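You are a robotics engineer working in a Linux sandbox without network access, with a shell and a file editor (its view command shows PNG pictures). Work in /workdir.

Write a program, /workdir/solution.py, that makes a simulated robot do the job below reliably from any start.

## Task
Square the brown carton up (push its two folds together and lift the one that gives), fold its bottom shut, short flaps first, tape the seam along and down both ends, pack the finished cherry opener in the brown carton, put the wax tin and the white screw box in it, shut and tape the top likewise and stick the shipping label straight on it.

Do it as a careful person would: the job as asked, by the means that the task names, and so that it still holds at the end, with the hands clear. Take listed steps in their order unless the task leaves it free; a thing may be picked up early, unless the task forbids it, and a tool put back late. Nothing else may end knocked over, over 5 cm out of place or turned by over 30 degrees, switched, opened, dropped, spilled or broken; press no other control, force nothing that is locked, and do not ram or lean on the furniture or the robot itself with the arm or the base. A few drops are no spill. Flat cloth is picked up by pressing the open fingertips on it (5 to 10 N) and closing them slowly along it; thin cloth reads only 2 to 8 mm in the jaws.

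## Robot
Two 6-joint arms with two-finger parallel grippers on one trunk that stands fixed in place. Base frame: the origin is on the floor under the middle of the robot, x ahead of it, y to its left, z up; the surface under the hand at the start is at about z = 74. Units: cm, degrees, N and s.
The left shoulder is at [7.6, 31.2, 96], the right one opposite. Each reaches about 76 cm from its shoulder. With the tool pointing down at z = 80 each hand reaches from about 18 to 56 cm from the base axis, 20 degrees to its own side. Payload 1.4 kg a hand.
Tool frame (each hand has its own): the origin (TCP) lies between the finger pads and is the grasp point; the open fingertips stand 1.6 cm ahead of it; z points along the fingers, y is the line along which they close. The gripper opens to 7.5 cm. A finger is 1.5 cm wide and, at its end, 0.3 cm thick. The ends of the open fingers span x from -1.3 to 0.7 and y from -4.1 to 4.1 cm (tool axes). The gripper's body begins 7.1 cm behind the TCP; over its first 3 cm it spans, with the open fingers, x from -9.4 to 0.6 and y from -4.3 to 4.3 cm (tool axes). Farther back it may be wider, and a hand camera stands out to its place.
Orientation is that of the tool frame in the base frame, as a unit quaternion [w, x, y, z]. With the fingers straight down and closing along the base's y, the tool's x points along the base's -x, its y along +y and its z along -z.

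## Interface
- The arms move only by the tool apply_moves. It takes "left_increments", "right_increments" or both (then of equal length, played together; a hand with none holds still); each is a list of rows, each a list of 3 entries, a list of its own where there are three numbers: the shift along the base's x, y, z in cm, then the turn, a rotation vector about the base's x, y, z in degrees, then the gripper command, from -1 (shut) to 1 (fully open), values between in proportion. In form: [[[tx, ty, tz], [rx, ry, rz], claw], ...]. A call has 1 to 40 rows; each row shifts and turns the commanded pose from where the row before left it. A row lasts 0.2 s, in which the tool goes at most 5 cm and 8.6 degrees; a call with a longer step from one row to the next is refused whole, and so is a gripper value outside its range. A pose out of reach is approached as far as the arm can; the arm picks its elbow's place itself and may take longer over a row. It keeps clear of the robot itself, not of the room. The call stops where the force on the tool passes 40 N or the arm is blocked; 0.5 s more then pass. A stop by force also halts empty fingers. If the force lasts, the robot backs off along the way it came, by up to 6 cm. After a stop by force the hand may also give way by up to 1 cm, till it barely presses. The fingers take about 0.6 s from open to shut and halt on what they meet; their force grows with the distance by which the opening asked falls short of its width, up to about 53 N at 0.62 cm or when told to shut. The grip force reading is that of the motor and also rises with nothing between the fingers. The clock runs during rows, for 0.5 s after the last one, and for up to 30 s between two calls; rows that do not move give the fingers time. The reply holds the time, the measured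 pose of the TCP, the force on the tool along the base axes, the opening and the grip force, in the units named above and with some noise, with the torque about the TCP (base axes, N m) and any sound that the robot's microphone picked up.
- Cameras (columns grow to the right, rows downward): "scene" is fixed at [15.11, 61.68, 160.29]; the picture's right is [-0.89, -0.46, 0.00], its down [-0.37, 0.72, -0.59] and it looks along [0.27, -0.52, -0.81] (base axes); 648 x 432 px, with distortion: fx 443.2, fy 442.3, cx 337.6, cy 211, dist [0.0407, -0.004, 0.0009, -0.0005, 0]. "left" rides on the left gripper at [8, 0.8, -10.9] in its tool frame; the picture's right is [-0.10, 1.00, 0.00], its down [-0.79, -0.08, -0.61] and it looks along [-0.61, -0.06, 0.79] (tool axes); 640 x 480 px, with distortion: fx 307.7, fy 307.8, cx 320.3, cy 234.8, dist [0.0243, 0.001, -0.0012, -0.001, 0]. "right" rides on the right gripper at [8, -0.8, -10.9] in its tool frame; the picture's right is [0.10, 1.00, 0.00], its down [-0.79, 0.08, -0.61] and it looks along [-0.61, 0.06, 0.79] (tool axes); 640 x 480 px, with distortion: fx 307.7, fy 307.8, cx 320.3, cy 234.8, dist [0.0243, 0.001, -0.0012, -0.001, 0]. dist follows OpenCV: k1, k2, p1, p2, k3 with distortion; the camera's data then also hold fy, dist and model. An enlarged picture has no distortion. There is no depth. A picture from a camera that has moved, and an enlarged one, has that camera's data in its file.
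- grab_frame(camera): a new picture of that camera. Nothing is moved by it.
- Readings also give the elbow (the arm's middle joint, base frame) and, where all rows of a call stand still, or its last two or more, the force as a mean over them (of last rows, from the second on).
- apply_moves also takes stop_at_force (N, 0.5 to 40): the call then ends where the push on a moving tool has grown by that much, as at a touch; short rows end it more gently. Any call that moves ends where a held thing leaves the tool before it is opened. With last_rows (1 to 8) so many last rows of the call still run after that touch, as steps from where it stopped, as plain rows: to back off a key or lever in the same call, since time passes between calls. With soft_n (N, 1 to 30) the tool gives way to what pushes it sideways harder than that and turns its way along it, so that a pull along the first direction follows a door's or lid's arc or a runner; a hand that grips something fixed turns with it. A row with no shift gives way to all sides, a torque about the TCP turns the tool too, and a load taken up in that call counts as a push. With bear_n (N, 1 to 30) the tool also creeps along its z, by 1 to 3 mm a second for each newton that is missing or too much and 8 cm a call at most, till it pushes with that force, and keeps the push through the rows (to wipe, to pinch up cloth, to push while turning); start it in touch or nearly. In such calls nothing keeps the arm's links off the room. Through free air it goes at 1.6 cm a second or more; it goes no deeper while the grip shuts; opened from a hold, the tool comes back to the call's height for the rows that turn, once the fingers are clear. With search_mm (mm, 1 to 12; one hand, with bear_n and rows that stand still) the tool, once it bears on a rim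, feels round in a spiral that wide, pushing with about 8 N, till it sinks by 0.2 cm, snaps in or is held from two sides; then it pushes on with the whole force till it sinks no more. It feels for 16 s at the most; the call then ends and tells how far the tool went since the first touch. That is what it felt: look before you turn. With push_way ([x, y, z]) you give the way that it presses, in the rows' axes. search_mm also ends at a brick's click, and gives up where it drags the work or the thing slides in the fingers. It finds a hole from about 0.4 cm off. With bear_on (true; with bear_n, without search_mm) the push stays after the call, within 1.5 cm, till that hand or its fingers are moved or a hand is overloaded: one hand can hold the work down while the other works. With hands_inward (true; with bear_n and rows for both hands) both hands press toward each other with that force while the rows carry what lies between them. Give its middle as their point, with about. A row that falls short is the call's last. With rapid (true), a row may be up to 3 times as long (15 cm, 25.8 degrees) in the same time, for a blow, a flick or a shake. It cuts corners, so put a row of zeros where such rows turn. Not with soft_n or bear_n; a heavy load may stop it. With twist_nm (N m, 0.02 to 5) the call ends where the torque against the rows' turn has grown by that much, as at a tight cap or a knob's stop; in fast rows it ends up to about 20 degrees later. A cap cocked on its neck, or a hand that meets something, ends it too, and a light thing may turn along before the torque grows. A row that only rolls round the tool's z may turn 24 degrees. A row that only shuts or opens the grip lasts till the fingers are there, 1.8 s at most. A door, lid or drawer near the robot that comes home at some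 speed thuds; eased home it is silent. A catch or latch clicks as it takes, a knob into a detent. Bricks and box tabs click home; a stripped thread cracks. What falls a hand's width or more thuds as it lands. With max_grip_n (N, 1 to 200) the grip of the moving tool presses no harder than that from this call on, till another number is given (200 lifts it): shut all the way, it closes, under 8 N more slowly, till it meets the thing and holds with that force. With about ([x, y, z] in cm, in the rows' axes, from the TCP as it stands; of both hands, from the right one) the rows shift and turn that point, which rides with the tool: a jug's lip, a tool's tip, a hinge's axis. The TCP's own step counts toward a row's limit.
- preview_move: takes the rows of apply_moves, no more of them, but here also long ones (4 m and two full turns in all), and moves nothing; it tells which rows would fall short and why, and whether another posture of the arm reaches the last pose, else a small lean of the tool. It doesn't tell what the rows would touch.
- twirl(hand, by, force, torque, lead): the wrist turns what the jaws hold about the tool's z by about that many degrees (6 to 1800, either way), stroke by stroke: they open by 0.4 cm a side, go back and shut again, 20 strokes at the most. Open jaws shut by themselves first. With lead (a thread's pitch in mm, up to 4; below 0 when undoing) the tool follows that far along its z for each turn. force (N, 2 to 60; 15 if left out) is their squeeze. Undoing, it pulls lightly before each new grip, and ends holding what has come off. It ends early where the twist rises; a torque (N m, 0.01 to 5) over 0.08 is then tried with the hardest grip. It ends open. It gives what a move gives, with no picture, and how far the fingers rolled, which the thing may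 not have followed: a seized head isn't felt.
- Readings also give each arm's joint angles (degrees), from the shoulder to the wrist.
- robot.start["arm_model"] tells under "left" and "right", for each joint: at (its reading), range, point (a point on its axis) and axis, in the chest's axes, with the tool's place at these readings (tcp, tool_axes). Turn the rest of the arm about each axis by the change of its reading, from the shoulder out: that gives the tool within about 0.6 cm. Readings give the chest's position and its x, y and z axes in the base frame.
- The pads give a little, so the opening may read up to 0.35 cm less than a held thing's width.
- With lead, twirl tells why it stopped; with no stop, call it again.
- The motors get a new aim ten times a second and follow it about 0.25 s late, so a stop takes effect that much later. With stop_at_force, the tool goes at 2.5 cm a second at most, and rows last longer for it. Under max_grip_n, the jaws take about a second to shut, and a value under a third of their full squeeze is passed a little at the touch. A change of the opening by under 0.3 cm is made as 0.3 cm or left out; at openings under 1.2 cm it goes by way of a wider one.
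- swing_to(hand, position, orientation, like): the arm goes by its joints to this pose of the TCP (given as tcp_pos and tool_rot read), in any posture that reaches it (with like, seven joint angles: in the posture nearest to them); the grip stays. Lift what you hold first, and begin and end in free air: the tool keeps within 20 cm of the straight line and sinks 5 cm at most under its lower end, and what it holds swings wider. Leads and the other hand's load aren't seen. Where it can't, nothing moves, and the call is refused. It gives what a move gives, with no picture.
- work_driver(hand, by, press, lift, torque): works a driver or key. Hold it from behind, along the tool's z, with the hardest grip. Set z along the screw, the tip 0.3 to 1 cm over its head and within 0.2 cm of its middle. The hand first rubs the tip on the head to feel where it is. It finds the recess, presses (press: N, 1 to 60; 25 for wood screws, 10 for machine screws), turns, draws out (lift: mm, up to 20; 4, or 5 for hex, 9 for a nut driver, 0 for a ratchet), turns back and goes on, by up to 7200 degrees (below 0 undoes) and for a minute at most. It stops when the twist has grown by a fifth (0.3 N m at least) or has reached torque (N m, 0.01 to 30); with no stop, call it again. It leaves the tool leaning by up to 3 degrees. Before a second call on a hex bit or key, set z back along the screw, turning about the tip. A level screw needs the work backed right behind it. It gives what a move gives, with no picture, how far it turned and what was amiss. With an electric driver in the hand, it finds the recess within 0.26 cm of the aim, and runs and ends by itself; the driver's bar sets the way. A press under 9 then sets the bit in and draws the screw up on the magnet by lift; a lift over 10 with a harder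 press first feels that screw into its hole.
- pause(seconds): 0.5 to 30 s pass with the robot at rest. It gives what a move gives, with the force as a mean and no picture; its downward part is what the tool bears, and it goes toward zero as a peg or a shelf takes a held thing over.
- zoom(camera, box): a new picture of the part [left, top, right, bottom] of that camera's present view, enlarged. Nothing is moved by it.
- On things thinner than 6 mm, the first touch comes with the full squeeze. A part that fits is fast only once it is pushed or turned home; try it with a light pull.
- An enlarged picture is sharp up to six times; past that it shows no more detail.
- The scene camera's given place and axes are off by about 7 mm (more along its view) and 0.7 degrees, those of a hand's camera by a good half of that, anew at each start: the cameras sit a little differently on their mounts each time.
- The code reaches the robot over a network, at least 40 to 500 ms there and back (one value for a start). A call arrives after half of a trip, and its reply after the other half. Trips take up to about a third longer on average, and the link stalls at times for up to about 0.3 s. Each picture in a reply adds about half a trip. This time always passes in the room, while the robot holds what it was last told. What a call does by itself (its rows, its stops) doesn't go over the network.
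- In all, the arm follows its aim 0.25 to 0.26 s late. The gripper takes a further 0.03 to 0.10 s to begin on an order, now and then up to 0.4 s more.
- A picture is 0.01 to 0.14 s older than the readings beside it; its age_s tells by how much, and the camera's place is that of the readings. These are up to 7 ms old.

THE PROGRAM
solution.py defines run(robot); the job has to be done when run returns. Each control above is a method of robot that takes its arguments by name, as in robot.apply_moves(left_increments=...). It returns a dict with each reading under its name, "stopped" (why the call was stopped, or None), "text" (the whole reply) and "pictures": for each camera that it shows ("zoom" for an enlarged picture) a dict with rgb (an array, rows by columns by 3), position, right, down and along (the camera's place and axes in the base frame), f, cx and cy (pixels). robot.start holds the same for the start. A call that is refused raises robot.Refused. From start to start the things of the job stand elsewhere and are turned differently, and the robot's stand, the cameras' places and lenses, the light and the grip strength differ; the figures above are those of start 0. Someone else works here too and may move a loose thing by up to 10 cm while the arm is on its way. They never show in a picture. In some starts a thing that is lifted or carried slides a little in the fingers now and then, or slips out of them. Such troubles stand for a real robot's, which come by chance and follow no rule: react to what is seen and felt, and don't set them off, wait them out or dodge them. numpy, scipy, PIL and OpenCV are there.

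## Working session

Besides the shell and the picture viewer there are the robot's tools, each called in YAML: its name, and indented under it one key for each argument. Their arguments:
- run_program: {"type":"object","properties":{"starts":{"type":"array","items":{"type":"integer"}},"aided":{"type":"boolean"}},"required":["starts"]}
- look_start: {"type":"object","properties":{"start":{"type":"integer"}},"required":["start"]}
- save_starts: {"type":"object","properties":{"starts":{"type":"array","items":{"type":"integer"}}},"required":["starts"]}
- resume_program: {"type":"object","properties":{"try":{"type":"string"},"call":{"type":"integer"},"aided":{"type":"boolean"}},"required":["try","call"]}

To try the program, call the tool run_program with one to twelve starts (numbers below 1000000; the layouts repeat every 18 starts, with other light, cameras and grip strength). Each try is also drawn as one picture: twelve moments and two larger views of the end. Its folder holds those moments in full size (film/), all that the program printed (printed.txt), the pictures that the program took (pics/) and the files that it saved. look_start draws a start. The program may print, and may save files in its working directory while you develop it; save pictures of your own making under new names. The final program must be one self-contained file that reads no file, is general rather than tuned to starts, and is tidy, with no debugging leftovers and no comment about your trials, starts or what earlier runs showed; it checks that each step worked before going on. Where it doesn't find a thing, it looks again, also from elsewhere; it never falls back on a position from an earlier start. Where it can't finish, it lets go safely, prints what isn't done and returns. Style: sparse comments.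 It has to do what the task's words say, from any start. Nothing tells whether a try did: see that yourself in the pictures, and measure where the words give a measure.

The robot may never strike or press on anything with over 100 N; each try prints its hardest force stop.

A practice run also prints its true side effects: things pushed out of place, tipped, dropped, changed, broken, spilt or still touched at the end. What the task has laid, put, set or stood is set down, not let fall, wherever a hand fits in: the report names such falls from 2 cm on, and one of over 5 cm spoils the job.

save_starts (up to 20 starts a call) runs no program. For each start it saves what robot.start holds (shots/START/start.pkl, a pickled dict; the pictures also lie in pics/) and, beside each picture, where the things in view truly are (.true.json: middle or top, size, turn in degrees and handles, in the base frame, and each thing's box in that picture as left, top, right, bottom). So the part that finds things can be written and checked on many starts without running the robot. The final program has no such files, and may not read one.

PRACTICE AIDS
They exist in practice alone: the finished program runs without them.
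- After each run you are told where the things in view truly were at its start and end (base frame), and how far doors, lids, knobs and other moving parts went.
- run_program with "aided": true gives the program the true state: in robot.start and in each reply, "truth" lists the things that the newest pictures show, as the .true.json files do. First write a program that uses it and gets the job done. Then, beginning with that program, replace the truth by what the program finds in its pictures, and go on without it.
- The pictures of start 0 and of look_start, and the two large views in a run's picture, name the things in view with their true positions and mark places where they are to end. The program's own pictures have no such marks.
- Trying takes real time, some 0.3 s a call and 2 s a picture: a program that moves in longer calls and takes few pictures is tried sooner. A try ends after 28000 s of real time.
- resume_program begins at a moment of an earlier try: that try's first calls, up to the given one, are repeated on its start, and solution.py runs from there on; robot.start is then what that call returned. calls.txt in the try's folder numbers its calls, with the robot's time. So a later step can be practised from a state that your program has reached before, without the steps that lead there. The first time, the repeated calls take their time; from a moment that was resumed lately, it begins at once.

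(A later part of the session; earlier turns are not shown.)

```bash
cd /workdir && cat src/80_pack.py src/85_label.py; cat dev/x.py dev/build.py; cat dev/lib.py
```

```text
# ---------------------------------------------------------------- packing

FLOOR = 2 * BOARD
RESTS = at([2.1, 8.1, -8.7], 0, 1.9)  # flat places on the opener, clear of where the short flaps swing
HEIGHTS = vec(26, 22, 19, 16, 12, 8, 4, 1.5)


def grips_on(name):
    """Grips in a thing's frame, with the hand leaning toward its camera, and what each costs."""
    if name == "opener":
        spin, tilt = grid((0, 180), (0, -12, -24))
        return at(-3.5, 0, 3.6) @ rz(spin) @ ry(180 - tilt), np.abs(tilt) ** 0.5 / 5
    spin, askew, tilt, short = grid(np.arange(0, 360, 90), np.arange(-42, 43, 7), (0, 10, 20, 30, 40, 48, 54), (0, 1, 2))
    cost = (tilt / 80) ** 2 + (short * 2 if name == "tin" else short / 4 + (askew / 35) ** 2 + spin % 180 / 600)
    return at(z=1.8 + 0.5 * ramp(tilt, 45, 54)) @ rz(spin + askew) @ at(-short) @ ry(180 - tilt), cost


class Packing(Tape):
    """Lowers the opener to the carton's floor, and sets the small things on it."""

    def way_in(self, arm, name, grip):
        """The best way from above the flaps down to a free place, and its rating. High up, the hand leans toward its shoulder."""
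        spots, askew = [FLOOR * EZ], vec(0)
        if name != "opener":
            spots, askew = pos(self.packed["opener"] @ RESTS), vec(0, -10, 10)
        if "tin" in self.packed:
            tin = pos(self.packed["tin"])
            spots = [p for p in spots if norm(p - tin) > 5.3] + [tin + TIN_HIGH * EZ] * int(abs(tin[1]) < 5.5)
        places = on_table(self.state) @ np.concatenate([at(*p) @ rz(askew - 90 * arm.side - yaw(grip)) for p in spots])
        how = dict(room=1, skip=("arms", name), touch=("top",))
        cost = np.repeat(np.abs(spots) @ (0, 0.07, 0.4), len(askew))
        below, k = self.best(arm, at(z=HEIGHTS[-2:]) @ places[:, None] @ grip, cost, **how)
        pitch, slant, level = (a[:, None] for a in grid(np.arange(0, 25, 6), np.arange(0, 31, 6), (2, 6, 10)))
        share, middle = ramp(HEIGHTS, level, HEIGHTS[0]), at(*pos(places[k]))
        ways = at(0, 0.5 * arm.side * (HEIGHTS > 10), HEIGHTS) @ middle @ rx(-arm.side * slant * share) @ ry(-pitch * share) @ inv(middle) @ places[k] @ grip
        above, k = self.best(arm, ways[:, :-2], (pitch + slant)[:, 0] / 300, **how)
        return above if name == "opener" else min(above, below + 0.5), ways[k]

    def plan_packing(self, name):
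        """How well a thing can be packed from where it lies, by which hand, and what each grip then costs."""
        grips, cost = grips_on(name)
        kinds = np.round(grips[:, 2, 2] + (grips[:, 1, 1] if name == "opener" else 0), 3)
        plans = []
        for arm in self.arms:
            inward = np.zeros(len(grips))
            for kind in set(kinds):
                grip = grips[kinds == kind][cost[kinds == kind].argmin()]
                arm.load = Load(name, inv(grip), *HEFTS[name][2:])
                inward[kinds == kind] = self.way_in(arm, name, grip)[0]
                arm.load = None
            total = cost + np.clip(0.6 - inward, 0, 1)
            plans.append(((self.rate_grips(arm, name, self.place[name] @ grips) - total).max(), arm, total))
        return max(plans, key=lambda plan: plan[0])

    def take_up(self, name):
        """Pick a thing up for packing; one that lies awkwardly is first set down in a handier place."""
        spot, grips = pos(self.find(name, self.left)), grips_on(name)[0]
        if min(distance(spot, solid) for solid in self.room["carton"]) < 11 and self.plan_packing(name)[0] < -0.5:
            self.see_carton()
            self.slide_carton(self.best_spot(self.state[:2] + 5 * unit(self.state[:2] - spot[:2]), self.turns), 1)
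        for tries in range(3):
            merit, arm, cost = self.plan_packing(name)
            self.pick(arm, name, grips, cost, min(HEFTS[name].widths[-1] + 2.6, OPEN))
            if merit > 0.25 or tries == 2:
                return arm
            x, y, spin = grid(np.arange(-15, 13, 3), np.arange(-12, 13, 3), (0, -25, 25))
            places, good = at(x, y) @ self.place[name] @ rz(spin), np.argsort(cost)[:60]
            merits = (self.rate_grips(arm, name, places[:, None] @ grips[good]) - cost[good]).max(1)
            tight = np.maximum(3 - self.gap(apply(places, corners(KINDS[name].bulk)), ()), 0)
            self.put(arm, places, tight + norm(vec(x, y, spin / 5), axis=1) / 80 - merits)

    def pack(self, name):
        arm = next((arm for arm in self.arms if arm.load), None)
        if not arm:
            if name not in self.room and self.see_inside(name):
                return
            if name == "opener":
                self.see_carton()
                self.centre_carton()
            arm = self.take_up(name)
        self.lower_in(arm, name)
        if not self.see_inside(name):
            raise Trouble(f"the {name} is not in the carton")

    def lower_in(self, arm, name):
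        self.see_carton()
        if name == "opener":
            self.see_load(arm, [self.snap(arm)])
        rating, way = self.way_in(arm, name, inv(arm.load.pose))
        if rating < -0.7:
            raise Trouble(f"the {name} does not go in as it is held")
        self.travel(arm, way)
        for poses in np.split(way, [2, 4]):
            self.settle(arm)
            self.move(arm.way(poses), step=1)
            if (arm.pose - arm.goal)[2, 3] > 1.2:
                self.move(arm.way(way[way[:, 2, 3] > arm.goal[2, 3]][::-1]))
                raise Trouble(f"the {name} caught on the carton")
        self.settle(arm)
        self.shift(arm, -HEIGHTS[-1] * EZ, step=1)
        self.let_go(arm, min(arm.opening + 2, OPEN))
        del self.room[name]
        self.move(arm.way(way[::-1]))

    def see_inside(self, name):
        """Whether a patch of the thing's colour shows in the carton; its place there is noted."""
        floor, spots = on_table(self.state), vec(*np.meshgrid(np.arange(-7.5, 8, 0.5), np.arange(-14, 14.5, 0.5)), FLOOR + 3)
        colour, views = {"opener": cherry, "tin": lemon, "box": white_or_blue}[name], []
        free = name == "opener" or distance(spots, placed(self.packed["opener"], [TRUCK])[0]) > 0.3
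        for arm in self.arms:
            views.append(self.look(arm, apply(floor, spots[::56, ::30].reshape(-1, 3)), (30, 42), EZ, 14, ("carton",)))
            share = cv2.blur(shown(views, colour, apply(floor, spots))[0] * free, (7, 7), borderType=cv2.BORDER_CONSTANT)
            if share.max() > 0.6:
                lengthwise = at(z=FLOOR) @ rz(90 * np.sign(yaw(self.place[name])))
                self.packed[name] = lengthwise if name == "opener" else at(*spots[share > share.max() - 0.1].mean(0) - 1.1 * EZ)
                self.note_carton()
                return True
        return False


# ---------------------------------------------------------------- labelling

PINCHED, DROOP = -4.1, 12
LABEL_SPOT = at(WIDE / 4 + 0.1, 0, BOARD / 2 - LABEL_RISE) @ rz(90)


def label_grips(aside, askew, roll, pitch=0, droop=DROOP):
    return at(PINCHED, aside, LABEL_RISE) @ ry(-droop) @ rz(askew) @ ry(90 + pitch) @ rz(roll) @ BY_TIP


class Labelling(Packing):
    """The right hand pinches the label where it stands out of its feeder and lays it on; the left presses it down."""

    def label_ways(self, grips):
        """For each grip and slope, the way that sets the free edge on the carton and lowers the pinched end; and the slopes' costs."""
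        slopes = np.arange(24, 70, 6)[:, None]
        now = slopes + (10 - slopes) * vec(0, 0, 0, 0.5, 1)
        bent = at(5.7, 0, LABEL_RISE + vec(5, 1.5, 0, 0, 0)) @ ry(now) @ at(PINCHED - 5.7) @ ry(slopes - now) @ at(-PINCHED, 0, -LABEL_RISE)
        return self.mouth @ LABEL_SPOT @ bent @ grips[..., None, None, :, :], slopes[:, 0] / 60

    def take_label(self, arm):
        place = self.find("label", arm)
        self.room["feeder"] = placed(place, [FEEDER])
        pinch = grid((-2, 0, 2), np.arange(-80, 41, 10), (-90, 90))
        laying, cost = self.label_ways(label_grips(*pinch))
        merit = (merit_of(self.rate(arm, laying[:, :, ::4], 1, skip=("arms",), width=0, touch=("carton",)).min(2)) - cost).max(1)
        pitch = np.arange(5, 46, 5)[:, None]
        ways = place @ at([-4, 0]) @ label_grips(*pinch, pitch, 0).reshape(-1, 1, 4, 4)
        cost = np.abs(pinch[0]) / 10 + np.abs(pinch[1]) / 100 + (pitch / 45) ** 2 - merit
        k = self.choose(arm, ways, cost.ravel(), width=3, skip=("label", "arms"), touch=("feeder",), room=1.5)
        self.travel(arm, ways[k], 3)
        self.settle(arm)
        self.move(arm.way(ways[k, 1]), step=0.7)
        self.grasp(arm, "label")
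        self.hold(arm, "label", label_grips(*pinch)[k % len(merit)])
        self.move(arm.way(at(*along(place, vec([-1.5, -3], 0, [4, 11])).T) @ arm.goal), step=0.7)

    def presser_poses(self, ys, ups):
        return self.mouth @ at(LABEL_SPOT[0, 3], ys, ups) @ lean(self.left, 90, 30)

    def press_label(self, y):
        self.move(self.left.way(self.presser_poses(y, [2.5, 0.5, 0.3]), np.outer([0, 1, 8], -EZ)), step=0.8)

    def lay_label(self, arm):
        ways, cost = self.label_ways(inv(arm.load.pose))
        k = self.choose(arm, ways, cost, skip=("arms",), touch=("carton",), room=1)
        self.travel(arm, ways[k])
        self.settle(arm)
        self.see_load(arm, [self.look(self.left, corners(placed(arm.pose @ arm.load.pose, [LABEL])), (22, 30), vec(0, 0.5, 1), 20)])
        way = self.label_ways(inv(arm.load.pose))[0][k]
        self.travel(self.left, self.presser_poses(8, 4), 4)
        self.move(arm.way(way[:2], point=apply(arm.load.pose, vec(5.7, 0, LABEL_RISE))), step=1)
        self.settle(*self.arms, within=0.2)
        arm.load = None
        self.move(arm.way(way[2:]), step=0.5)
        self.press_label(4.2)
        self.grip(arm, 1.5)
        back = -unit(arm.goal[:3, 2] * (1, 1, 0) + EY)
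        self.move(arm.way(at(*vec(5 * back, 8 * back + 4 * EZ)) @ arm.goal), step=0.7)
        self.shift(self.left, 3 * EZ)

    def see_label(self):
        """Whether the label lies straight on the carton's top."""
        spot = self.mouth @ LABEL_SPOT
        view = self.look(self.right, corners(placed(spot, [LABEL])), (22, 32), skip=("carton",))
        x, match = fit([view], lambda x: {white: placed(spot @ at(*x[:2]) @ rz(x[2]), [LABEL])}, (0, 0, 0), (2, 2, 10), (40, 24, 12, 6, 4))
        return match > 0.5 and abs(x[2]) < 10

    def stick_label(self):
        self.see_carton()
        if "label" in self.room or not (self.right.load or self.see_label()):
            self.take_label(self.right)
        if self.right.load:
            self.lay_label(self.right)
        self.travel(self.left, self.presser_poses(4.2, 3.3), 4)
        for y in np.linspace(4.2, -4.6, 5):
            self.press_label(y)
            self.shift(self.left, 2.5 * EZ)
        self.rest(self.left)
        if not self.see_label():
            raise Trouble("the label is not straight on the carton")
once(5)
"""build.py [final] [extra.py ...] [from=RUN:START:STEP] [stop=K] [v]"""
import sys,glob,pickle,base64,zlib,os
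src=''.join(open(f).read() for f in sorted(glob.glob('/workdir/src/[0-9]*.py')))
A=sys.argv[1:]
if 'final' not in A:
    src="import os; os.environ['OPENBLAS_NUM_THREADS']='1'; "+src+open('/workdir/dev/hooks.py').read()
    if os.path.exists('/workdir/dev/probes.py'): src+=open('/workdir/dev/probes.py').read()
    for a in A:
        if a.endswith('.py'): src+=open('/workdir/dev/'+a).read()
        if a=='v': src+='DEV.verbose=True\n'
        if a.startswith('stop='): src+=f'DEV.stop={a[5:]}\n'
        if a.startswith('from='):
            r,s,k=a[5:].split(':'); d=f'{int(r):03d}_start{s}'; st=pickle.load(open(f'/workdir/runs/{d}/step{int(k):02d}.pkl','rb'))
            src+=f'DEV.resume=pickle.loads(zlib.decompress(base64.b64decode({base64.b64encode(zlib.compress(pickle.dumps(st)))!r})))\n'; print('resume',d,'call',st[1])
compile(src,'s','exec'); open('/workdir/solution.py','w').write(src); print(len(src.splitlines()),'lines')
import subprocess
r=subprocess.run(['/workdir/dev/py','-c','''
import runpy,ast,builtins
G=runpy.run_path("/workdir/solution.py"); T=ast.parse(open("/workdir/solution.py").read())
N=list(ast.walk(T))
known=set(G)|set(dir(builtins))|{n.id for n in N if isinstance(n,ast.Name) and not isinstance(n.ctx,ast.Load)}|{n.arg for n in N if isinstance(n,ast.arg)}|{getattr(n,"name",0) for n in N}
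bad={n.id for n in N if isinstance(n,ast.Name)}-known
A={n.attr for n in N if isinstance(n,ast.Attribute) and isinstance(n.ctx,ast.Store)}|set(dir(G["Job"]))|set(dir(G["Arm"]))|set(dir(G["View"]))
bad|={n.attr for n in N if isinstance(n,ast.Attribute) and getattr(n.value,"id",0) in("self","arm")}-A
if bad: print("UNDEFINED",bad)
'''],capture_output=True,text=True); print((r.stdout+r.stderr)[-600:],end='')
import glob,pickle,json,sys,time,os
for _f in sorted(glob.glob('/workdir/src/[0-9]*.py')): exec(compile(open(_f).read(),_f,'exec'))
time.sleep=lambda t: None
np.set_printoptions(precision=2,suppress=True,linewidth=200)
def load(f):
    c=json.load(open(f[:-4]+'.json')); c['rgb']=cv2.imread(f)[...,::-1]; return c
def draw(v,solids,im=None,col=(255,0,255)):
    im=v.rgb.copy() if im is None else im
    cs,_=cv2.findContours(v.paint(solids).astype(np.uint8),cv2.RETR_LIST,cv2.CHAIN_APPROX_NONE); cv2.drawContours(im,cs,-1,col,1); return im
def mont(ims,cols=3,w=640,f='/workdir/dev/m.png',h=None):
    ims=[cv2.resize(i,(w,h or w*3//4),interpolation=cv2.INTER_AREA) for i in ims]
    while len(ims)%cols: ims.append(ims[0]*0)
    cv2.imwrite(f,np.vstack([np.hstack(ims[i:i+cols]) for i in range(0,len(ims),cols)])[...,::-1])
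def layout(k):
    T={}
    for s in (k,k+18):
        for f in glob.glob(f'/workdir/shots/{s}/pics/*.true.json'):
            for t in json.load(open(f))['things']: T.setdefault(t['name'],t)
    if os.path.exists(f'/workdir/dev/truth{k}.json'):
        for n,t in json.load(open(f'/workdir/dev/truth{k}.json')).items(): T.setdefault(n,t)
    return T
def hooks():
    for f in ('hooks.py','probes.py'):
        if os.path.exists('/workdir/dev/'+f): exec(compile(open('/workdir/dev/'+f).read(),f,'exec'),globals())
def records(d):
    R=[]; f=open(d+'/rec.pkl','rb')
    while True:
        try: c,n,r=pickle.load(f)
        except Exception: break
        if n=='sent': R[-1][2]['sent']=r
        else: R.append((c,n,r))
    files=sorted(glob.glob(d+'/pics/*.png'),key=lambda f:int(os.path.basename(f).split('_')[0])); P=[p for c,n,r in R[1:] for p in r['pictures'].values()]
    for p,f in zip(P,files[len(files)-len(P):]): p['file']=f
    return R
class Replay:
    Refused=KeyError
    def __init__(s,d,call=0): R=records(d); s.start=R[0][2]; s.R=[r for r in R[1:] if r[0]>call]; s.last=s.start
    def apply_moves(s,**k):
        if not s.R: raise SystemExit
        if s.R[0][1] in('apply_moves','pause','swing_to'): s.last=s.R.pop(0)[2]; return s.last
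        return dict(s.last,stopped=None)
    pause=swing_to=apply_moves
    def grab_frame(s,camera,**k):
        while s.R and s.R[0][1] in('apply_moves','pause','swing_to'): DEV.job.take(dict(s.apply_moves(),stopped=None))
        if not s.R: raise SystemExit
        c,n,r=s.R.pop(0); DEV.calls=c-1
        return dict(r,pictures={n:dict(p,rgb=cv2.imread(p['file'])[...,::-1]) for n,p in r['pictures'].items()})
def rundir(r,s): return f'/workdir/runs/{int(r):03d}_start{s}'
def restore(r,s,k):
    k,c,data=pickle.load(open(rundir(r,s)+f'/step{int(k):02d}.pkl','rb')); DEV.offline=True; DEV.calls=c; DEV.truth={}
    for cc,n,rep in records(rundir(r,s)):
        if cc<=c and rep.get('pictures'): DEV.truth.update({t['name']:dict(t,call=cc) for t in rep.get('truth') or []})
    DEV.job=thaw(data,Proxy(Replay(rundir(r,s),c))); return DEV.job
hooks()
def crop(v,solids,pad=1.25,out=400,over=None):
    uv=v.project(corners(solids)); c=(uv.min(0)+uv.max(0))/2; k=min(8,out/((uv.max(0)-uv.min(0))*(1,4/3)).max()/pad)
    import copy; w=copy.copy(v); o=vec(out/2,out*3/8)-c*k
    w.rgb=cv2.warpAffine(v.rgb,np.array([[k,0,o[0]],[0,k,o[1]]]),(out,out*3//4)); w.f=v.f*k; w.mid=v.mid*k+o; w.rim=w.rgb[...,0]>0; im=None
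    for s,col in zip([solids] if over is None else over,[(255,0,255),(0,255,0),(255,0,0),(0,255,255)]*9): im=draw(w,s,im,col)
    return w.rgb if im is None else im
def visible(v,solids): return (sample(v.hidden,v.project(corners(solids)),1.)==0).mean()
def cal(s): return thaw(open(f'/tmp/cal{s}.pkl','rb').read(),None)
STARTS=(0,1,2,3,4,5,7,10,11,13,15,16)
def gather(r,s,k,upto=9999):
    """replay a step and keep every view, with copies of the job's state at that time"""
    import copy
    global say
    j=restore(r,s,k); V={}; old=Job.snap; keep=say; say=lambda *a: None
    def snap(s,a):
        v=old(s,a); V[DEV.calls]=v; v.place=dict(s.place); v.state=None if s.state is None else s.state.copy(); v.turns=s.turns; v.loads=[(a.pose,a.load) for a in s.arms]; v.truth=dict(DEV.truth)
        if DEV.calls>=upto: raise SystemExit
        return v
    Job.snap=snap
    try: j.work(k)
    except SystemExit: pass
    Job.snap=old; say=keep; return j,V
def rectify(v,T,xs,ys,k=20,step=2):
    X,Y=np.meshgrid(np.arange(*xs,1/k),np.arange(ys[1],ys[0],-1/k)); im=sample(v.rgb,v.project(apply(T,vec(X,Y,0)))).astype(np.uint8).copy()
    for x in range(xs[0],xs[1],step):
        for y in range(ys[0],ys[1],step): cv2.circle(im,((x-xs[0])*k,(ys[1]-y)*k),2 if x%10==0 and y%10==0 else 1,(255,255,0) if x*y==0 else (255,0,0),-1)
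    return im
def show(im): cv2.imwrite('/workdir/dev/m.png',im[...,::-1])
def view_at(j,r,s,call):
    """the view taken at a call, with the job's arms set as they stood"""
    for c,n,rep in records(rundir(r,s)):
        if c>call: break
        if rep.get('pictures') and rep.get('truth'): DEV.truth.update({t['name']:dict(t,call=c) for t in rep['truth']})
        if 'sent' in rep:
            for a,S in zip(j.arms,rep['sent']): a.sent=None if rep['stopped'] else S; a.read(rep); a.relax()
        last=rep
    DEV.calls=call
    if not last.get('pictures'): return
    n,p=next(iter(last['pictures'].items()))
    class R:
        def grab_frame(s,camera): return dict(pictures={n:dict(p,rgb=cv2.imread(p['file'])[...,::-1])})
    keep=j.robot; j.robot=R(); v=Eyes.snap(j,getattr(j,n)); j.robot=keep; return v
def shots(r,s,a=0,b=9999): return [(c,next(iter(rep['pictures']))[0]) for c,n,rep in records(rundir(r,s))[1:] if a<=c<=b and rep['pictures'] and 'scene' not in rep['pictures']]
```

```bash
cd /workdir && cat dev/hooks.py | head -150; cat dev/both; cat dev/dg
```

```text
# ======================= development hooks =======================
import pickle, io, time, base64, zlib, traceback, sys, os
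cv2.setNumThreads(1)
np.set_printoptions(precision=1,suppress=True,linewidth=250)
class DEV: calls=0; resume=None; truth={}; job=None; log=None; t=0; stop=None; verbose=False; offline=False; start=None; t0=time.process_time()
def say(*a): print(' '.join(' '.join(str(round(float(x),2)) if isinstance(x,(float,np.floating)) else str(x) for x in a).split()).replace('[ ','['),flush=True)
def freeze(job):
    G=globals()
    class P(pickle.Pickler):
        def persistent_id(s,o):
            if o is job.robot: return 'robot'
            n=getattr(o,'__name__',None) if callable(o) else None
            if n and G.get(n) is o: return n
    f=io.BytesIO(); P(f).dump(job); return f.getvalue()
def thaw(data,robot):
    class U(pickle.Unpickler):
        def persistent_load(s,n): return robot if n=='robot' else globals()[n]
    job=U(io.BytesIO(data)).load(); keep=Eyes.__init__; Eyes.__init__=lambda s,r: None
    job.__dict__={**Job(robot).__dict__,**job.__dict__}; Eyes.__init__=keep
    for a in job.arms: a.most_droop=getattr(a,'most_droop',MOST_DROOP)
    if job.gun_home is None: job.gun_home=HERE
    return job
class Proxy:
    def __init__(s,robot): s.r=robot; s.start=robot.start; s.Refused=robot.Refused; s.note('start',{},robot.start)
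    def note(s,name,kw,rep):
        DEV.t=rep.get('t',DEV.t)
        if rep.get('truth') and rep.get('pictures'): DEV.truth.update({t['name']:dict(t,call=DEV.calls) for t in rep['truth']})
        if DEV.offline: return
        if DEV.log is None: DEV.log=open('rec.pkl','wb')
        r=dict(rep); r['pictures']={n:{k:v for k,v in p.items() if k!='rgb' or name=='start'} for n,p in (rep.get('pictures') or {}).items()}
        pickle.dump((DEV.calls,name,r),DEV.log); DEV.log.flush()
    def __getattr__(s,name):
        f=getattr(s.r,name)
        def g(**kw):
            rep=f(**kw); DEV.calls+=1; s.note(name,kw,rep); return rep
        return g
_take=Motion.take
def take(self,reply):
    if 'sent' in reply:
        for a,s in zip(self.arms,reply['sent']): a.sent=s
    if not DEV.offline: pickle.dump((DEV.calls,'sent',[a.sent for a in self.arms]),DEV.log)
    h=reply.get('heard')
    if reply['stopped'] or (h and str(h)!='rip') or 'out of reach' in reply['text']:
        say(f'#{DEV.calls}',(reply['stopped'] or '')[:70],h or '','REACH' if 'out of reach' in reply['text'] else '','<'.join(f'{f.name}' for f in traceback.extract_stack()[-3:-7:-1]))
    _take(self,reply)
    if DEV.verbose: say(f'#{DEV.calls}',*[x for a in self.arms for x in (a.name[0],apply(a.pose,a.point),'e',apply(a.pose,a.point)-apply(a.goal,a.point),'F',a.felt().round(0),a.opening)],h or '')
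Motion.take=take
_attempt=Job.attempt
def checkpoint(self,k):
    if not DEV.offline: pickle.dump((k,DEV.calls,freeze(self)),open(f'step{k:02d}.pkl','wb'))
def attempt(self,k,step):
    checkpoint(self,k)
    if DEV.stop is not None and k>=DEV.stop: say('halt at',k,f'#{DEV.calls} t{DEV.t:.0f} cpu{time.process_time()-DEV.t0:.0f}'); raise SystemExit
    say(f'== {k} {self.steps()[k][0]} #{DEV.calls} t{DEV.t:.0f} cpu{time.process_time()-DEV.t0:.0f}')
    _attempt(self,k,step)
    if k==len(self.steps())-1: checkpoint(self,k+1); say(f'== end #{DEV.calls} t{DEV.t:.0f} cpu{time.process_time()-DEV.t0:.0f}')
Job.attempt=attempt
def run(robot):
    try:
        if DEV.resume:
            k,DEV.calls,data=DEV.resume; DEV.job=job=thaw(data,Proxy(robot))
        else: k=0; DEV.job=job=Job(Proxy(robot))
        if DEV.start: k=DEV.start(job,k)
        if k is not None: job.work(k)
    except SystemExit: pass
    except Exception: print(traceback.format_exc()[-1500:])
    if not DEV.offline: print(' '*2500)
#!/bin/bash
cd /workdir; dev/py $1 0 1 2 3 4 5 6 7 8 > /tmp/o1 2>&1 & dev/py $1 9 10 11 12 13 14 15 16 17 > /tmp/o2 2>&1; wait; cat /tmp/o1 /tmp/o2
#!/usr/bin/env python3
"""dg [run]: anomalies only"""
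import sys,glob,re,os
r=int(sys.argv[1]) if len(sys.argv)>1 else int(sorted(os.listdir('/workdir/runs'))[-1][:3])
for d in sorted(glob.glob(f'/workdir/runs/{r:03d}_*'),key=lambda d:int(re.findall(r'start(\d+)',d)[0])):
    print('---',d[14:]); step=''
    for l in open(d+'/printed.txt'):
        l=l.strip(); keep=True
        if not l: continue
        if l.startswith('==') and 'end' not in l[:7]: step=l.split()[1]; continue
        num=lambda p:[float(x) for x in re.search(p+r' \[([^\]]*)\]',l).group(1).split()] if re.search(p+r' \[([^\]]*)\]',l) else [0,0,0]
        if ' see k' in l:
            m,n=re.search(r' m([\d.]+)/(\d+)',l).groups(); d_,e=num(' d'),num(r'\| e'); keep=float(m)<.76 or max(map(abs,d_[:2]))>4.5 or abs(d_[2])>9 or max(map(abs,e[:2]))>1.3 or abs(e[2])>3
        elif ' confirm' in l: keep=False
        elif ' load ' in l: keep=float(re.search(r' m([\d.]+)',l).group(1))<.55 or max(map(abs,num(r'\]')))>8 or max(map(abs,num(' e')))>1.5
        elif ' strip ' in l: keep=l.split()[-1].count('.')>3
        elif ' tape ' in l: keep=l.count('_') not in(0,18)
        elif ' locate ' in l: keep='False' in l or (',' in l and max(abs(float(x)) for x in l.split()[-1].split(',')[:2])>1.3)
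        elif ' picked ' in l: keep=False
        elif ' packed ' in l: keep='tilt' in l and 'tilt 0' not in l
        elif l.startswith('found'): keep=any(abs(float(x))>2 for x in re.findall(r'(-?\d+\.\d),',l))
        elif re.match(r'#\d+ ((rip|snap),? )+send',l): keep=False
        elif '!! stopped' in l: l=re.sub(r'stopped in.*one ','',l)
        if keep: print(step,l[:170])
```

```bash
cd /workdir && sed -n 1,200p dev/probes.py; grep -n "#23[0-9]\|#24[0-9]\|#25[0-9]" runs/096_start125/printed.txt | cut -c1-220 | head -40; ls runs/096_start125 runs/096_start125/film
```

```text
def tr(n):
    t=DEV.truth.get(n); return t if t and t.get('call',0)>=DEV.calls-4 else None
def true_carton(job):
    c=tr('brown carton')
    if not c: return None
    now=lambda n:(tr('brown carton '+n) or {}).get('now',np.nan)
    f=tr('brown carton front top flap'); g=tr('brown carton front bottom flap')
    ax=-vec(*f['axis']) if f else vec(*g['axis']) if g else None
    y=np.degrees(np.arctan2(-ax[0],ax[1])) if ax is not None else c['yaw']+90
    sh=np.nanmean([now('left wall'),now('right wall'),180-now('back wall')]) if any(tr('brown carton '+w+' wall') for w in('left','right','back')) else 90
    P=getattr(job,'G',HERE)@at(*c['centre'])@rz(y)@at(job.turns*8.38,-8.2*sincos(sh)[1])
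    return np.r_[pos(P)[:2],yaw(P),sh,[now(f'{w} {"top" if job.sealed else "bottom"} flap') for w in('front','left','back','right')]],c['tilt'],c['centre'][2]
def wrap(cls,name):
    def deco(f):
        old=getattr(cls,name); setattr(cls,name,lambda s,*a,**k: f(lambda: old(s,*a,**k),s,*a,**k))
    return deco
def ints(a): return ' '.join('?' if x!=x else str(int(round(x))) for x in a)
@wrap(Job,'look_round')
def _(go,s):
    go(); c=DEV.truth.get('brown carton')
    if c: s.G=on_table(s.state)@inv(on_table((*c['centre'][:2],c['yaw']+90))@at(y=-8.2))
    say('found',s.state[:3],*[f'{n[:3]} {thing_error(s,n)}' for n in s.place if n!='table'])
TRUE={'leaflet':('leaflet',rz(90)@at(-9.65)),'gun':('blue tape gun',at(14.1,-5.1)),'opener':('finished cherry opener',rz(180)),'tin':('wax tin',HERE),'label':('shipping label',rz(90)),'box':('white screw box',HERE)}
def thing_error(s,n):
    t=DEV.truth.get(TRUE[n][0])
    if not t or not hasattr(s,'G'): return ints((*pos(s.place[n])[:2],yaw(s.place[n])))
    e=inv(s.G@on_table((*t['centre'][:2],t['yaw']))@TRUE[n][1])@s.place[n]
    return f'{e[0,3]:.1f},{e[1,3]:.1f},{0 if n=="tin" else (yaw(e)+90)%180-90:.0f}'
DEV.fits=[]
@wrap(Job,'fit_carton')
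def _(go,s,*a,**k): r=go(); DEV.fits.append(r); return r
@wrap(Job,'see_carton')
def _(go,s,*a,**k):
    DEV.fits.clear(); was=s.state.copy()
    try: return go()
    finally:
        t=true_carton(s)
        if DEV.fits: say(f' #{DEV.calls} see k{s.turns}',s.state[:3],ints(s.state[3:]),'d',(s.state-was)[:3],f'm{max(f[1] for f in DEV.fits):.2f}/{len(DEV.fits)}',*(('| e',(s.state-t[0])[:3],ints(t[0][3:]),'tilt',t[1]) if t else ()))
@wrap(Job,'confirm_carton')
def _(go,s):
    DEV.fits.clear()
    try: go()
    finally:
        for x,m in DEV.fits[-1:]:
            if m<.6 or norm((x-s.state)[:2])>.7: say(f' #{DEV.calls} confirm',(x-s.state)[:4],m)
def tracing(names,n=8,extra=None):
    old=Motion.send
    def send(s,commands,*lead,**o):
        if not any(f.name in names for f in traceback.extract_stack()) or sys._getframe(1).f_code.co_name=='travel': return old(s,commands,*lead,**o)
        for i in range(0,len(next(iter(commands.values()))),n):
            old(s,{a:P[i:i+n] for a,P in commands.items()},*lead,**o); s.robot.grab_frame(camera='scene'); t=true_carton(s)
            say(f'  #{DEV.calls}',*[x for a in commands for x in (a.name[0],apply(a.pose,a.point),ints(a.felt()))],'|',*((t[0][:3],ints(t[0][3:]),t[1]) if t else ()),extra(s) if extra else '')
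    Motion.send=send
@wrap(Job,'back_off')
def _(go,s,e):
    say(f' #{DEV.calls} !!',e,'<'.join(x.name for x in traceback.extract_tb(e.__traceback__)[:0:-1] if x.name not in('_','<lambda>','take','send'))); go()
def true_gun(s,arm):
    """true roller centre and the error of the believed one, in the mouth frame"""
    g=tr('blue tape gun')
    if not g or not arm.load or arm.load.name!='gun': return ''
    G=arm.pose@arm.load.pose; c=apply(s.G,vec(*g['centre'])); d=unit(c-apply(s.G,vec(*g['handles'][0])))
    R=turn(np.degrees(np.cross(along(G,unit(vec(9.34,1.7,0))),d)))@G
    t=apply(inv(s.mouth),c+along(R,vec(14.1,-5.1,0))); return f'roller {t} e {apply(inv(s.mouth)@G,GUN_RISE*EZ)-t}'
@wrap(Job,'see_load')
def _(go,s,arm,v):
    was=arm.load.pose; go(); d=arm.load.pose@inv(was); say(f' #{DEV.calls} load {arm.name[0]}',pos(d),rotvec(d),f'm{DEV.match:.2f}',true_gun(s,arm))
def fit(*a,old=fit,**k):
    r=old(*a,**k); DEV.match=r[1]; return r
DEV.rolls=False
@wrap(Job,'rips')
def _(go,s,*w):
    r=go(); a=w[0][0]; DEV.ripped+='R' if r else '.'
    if DEV.rolls: s.robot.grab_frame(camera='scene'); say(f'  #{DEV.calls}',r,'goal',apply(inv(s.mouth)@a.goal,a.point),true_gun(s,a),ints(a.felt()))
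    return r
@wrap(Job,'lay_strip')
def _(go,s,a):
    DEV.ripped=''
    try: go()
    finally: say(f' #{DEV.calls} strip',a.name,DEV.ripped)
@wrap(Job,'see_tape')
def _(go,s): go(); say(f' #{DEV.calls} tape',*[''.join('_' if b else 'T' for b in v) for v in s.bare.values()])
@wrap(Job,'locate')
def _(go,s,n,v,*a):
    r=go()
    if len(v)<5: say(f' #{DEV.calls} locate',n,r and thing_error(s,n))
    return r
def once(n=0):
    left=[n]
    @wrap(Job,'back_off')
    def _(go,s,e):
        go(); left[0]-=1
        if left[0]<0: raise SystemExit

def inside(s,n):
    s.robot.grab_frame(camera='scene'); t=DEV.truth.get(TRUE[n][0])
    return (f"{apply(inv(on_table(s.state))@s.G,vec(*t['centre']))} yaw {t['yaw']-s.state[2]:.0f} tilt {t['tilt']} age {DEV.calls-t['call']}" if t and hasattr(s,'G') else '')
@wrap(Job,'pick')
def _(go,s,a,n,*r):
    go(); g=inv(a.load.pose); say(f' #{DEV.calls} picked {n} {a.name[0]} t{np.degrees(np.arccos(-g[2,2])):.0f} y{yaw(g):.0f} w{a.opening}',ints(a.felt()),pos(a.pose-a.goal)); return g
@wrap(Job,'pack')
def _(go,s,n): go(); say(f' #{DEV.calls} packed',pos(s.packed[n]),round(yaw(s.packed[n])),inside(s,n) if DEV.truth else '')

@wrap(Job,'see_label')
def _(go,s):
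    r=go(); t=tr('shipping label'); c=DEV.truth.get('brown carton'); say(f' #{DEV.calls} label',r,f'm{DEV.match:.2f}',*((apply(inv(s.mouth)@s.G,vec(*t['centre'])),t['yaw']-c['yaw']-90,t['tilt']) if t else ())); return r
33:#236 stopped in row 20 (right hand): the held thing left the tool; the comm thud, thud send<travel<lay_strip<<lambda>
34:#236 strip right
35:#236 !! stopped in row 20 (right hand): the held thing left the tool; the commanded pose is now the measured one travel<lay_strip<tape_seam
36:#243 locate gun False
37:#245 locate gun False
38:#247 locate gun False
39:#249 locate gun False
40:#251 locate gun False
41:#253 locate gun False
42:#255 locate gun False
43:#255 !! the gun was not found find<tape_seam
runs/096_start125:
calls.txt
film
film.png
pics
printed.txt
rec.pkl
solution.py
step00.pkl
step01.pkl
step02.pkl
step03.pkl
step04.pkl
step05.pkl

runs/096_start125/film:
00_0s.png
01_29s.png
02_55s.png
03_94s.png
04_124s.png
05_169s.png
06_220s.png
07_276s.png
08_353s.png
09_487s.png
10_605s.png
11_718s.png
```

```bash
cd /workdir && cat dev/fm.py; sed -n 25,60p runs/096_start125/printed.txt | cut -c1-200; dev/py dev/fm.py 96 125 f-1 243 245 247 249 251 253 255 f-3
```

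```text
"""fm.py run start items...: film frames (f3), or pictures by call number (197)"""
exec(open('/workdir/dev/lib.py').read())
d=rundir(*sys.argv[1:3]); F=sorted(glob.glob(d+'/film/*')); P={c:p['file'] for c,n,r in records(d)[1:] for p in r['pictures'].values()}
fs=[F[int(a[1:])] if a[0]=='f' else P[min(P,key=lambda c:abs(c-int(a)))] for a in sys.argv[3:]]
mont([cv2.imread(f)[...,::-1] for f in fs],min(len(fs),2 if len(fs)==4 else 3),int(os.environ.get('W',480 if len(fs)<3 else 400)))
#184 load r [0. 0.1 0. ] [-0. -0.3 -0.5] m0.98 roller [0.7 12.7 23.3] e [0.9 -1.2 0.2]
#196 see k1 [37.7 -0.4 -4.8] 89 54 97 53 95 d [-0. -0.2 0.3] m0.85/1 | e [0.2 -0.2 0.4] 89 53 98 53 97 tilt 90
#200 load l [-0.2 -0.3 -0.8] [-0.1 1.4 -0.4] m0.57 roller [-1.3 19. 4. ] e [0.2 0.2 0. ]
#211 rip, snap, rip send<move<rips<<lambda>
#212 rip, rip send<move<rips<<lambda>
#226 snap send<move<lay_strip<<lambda>
#226 strip left R.RR.RRRRRR
#229 load l [0.3 -0.1 -0.4] [0.3 -4.1 2.4] m0.72 roller [-17.2 5.3 5.9] e [0.8 -0.8 0.5]
#236 stopped in row 20 (right hand): the held thing left the tool; the comm thud, thud send<travel<lay_strip<<lambda>
#236 strip right
#236 !! stopped in row 20 (right hand): the held thing left the tool; the commanded pose is now the measured one travel<lay_strip<tape_seam
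#243 locate gun False
#245 locate gun False
#247 locate gun False
#249 locate gun False
#251 locate gun False
#253 locate gun False
#255 locate gun False
#255 !! the gun was not found find<tape_seam
#262 locate gun False
#264 locate gun False
#266 locate gun False
#268 locate gun False
#270 locate gun False
#272 locate gun False
#274 locate gun False
#274 !! the gun was not found find<tape_seam
#281 locate gun False
#283 locate gun False
#285 locate gun False
#287 locate gun False
#289 locate gun False
#291 locate gun False
#293 locate gun False
#293 !! the gun was not found find<tape_seam
#300 locate gun False
```

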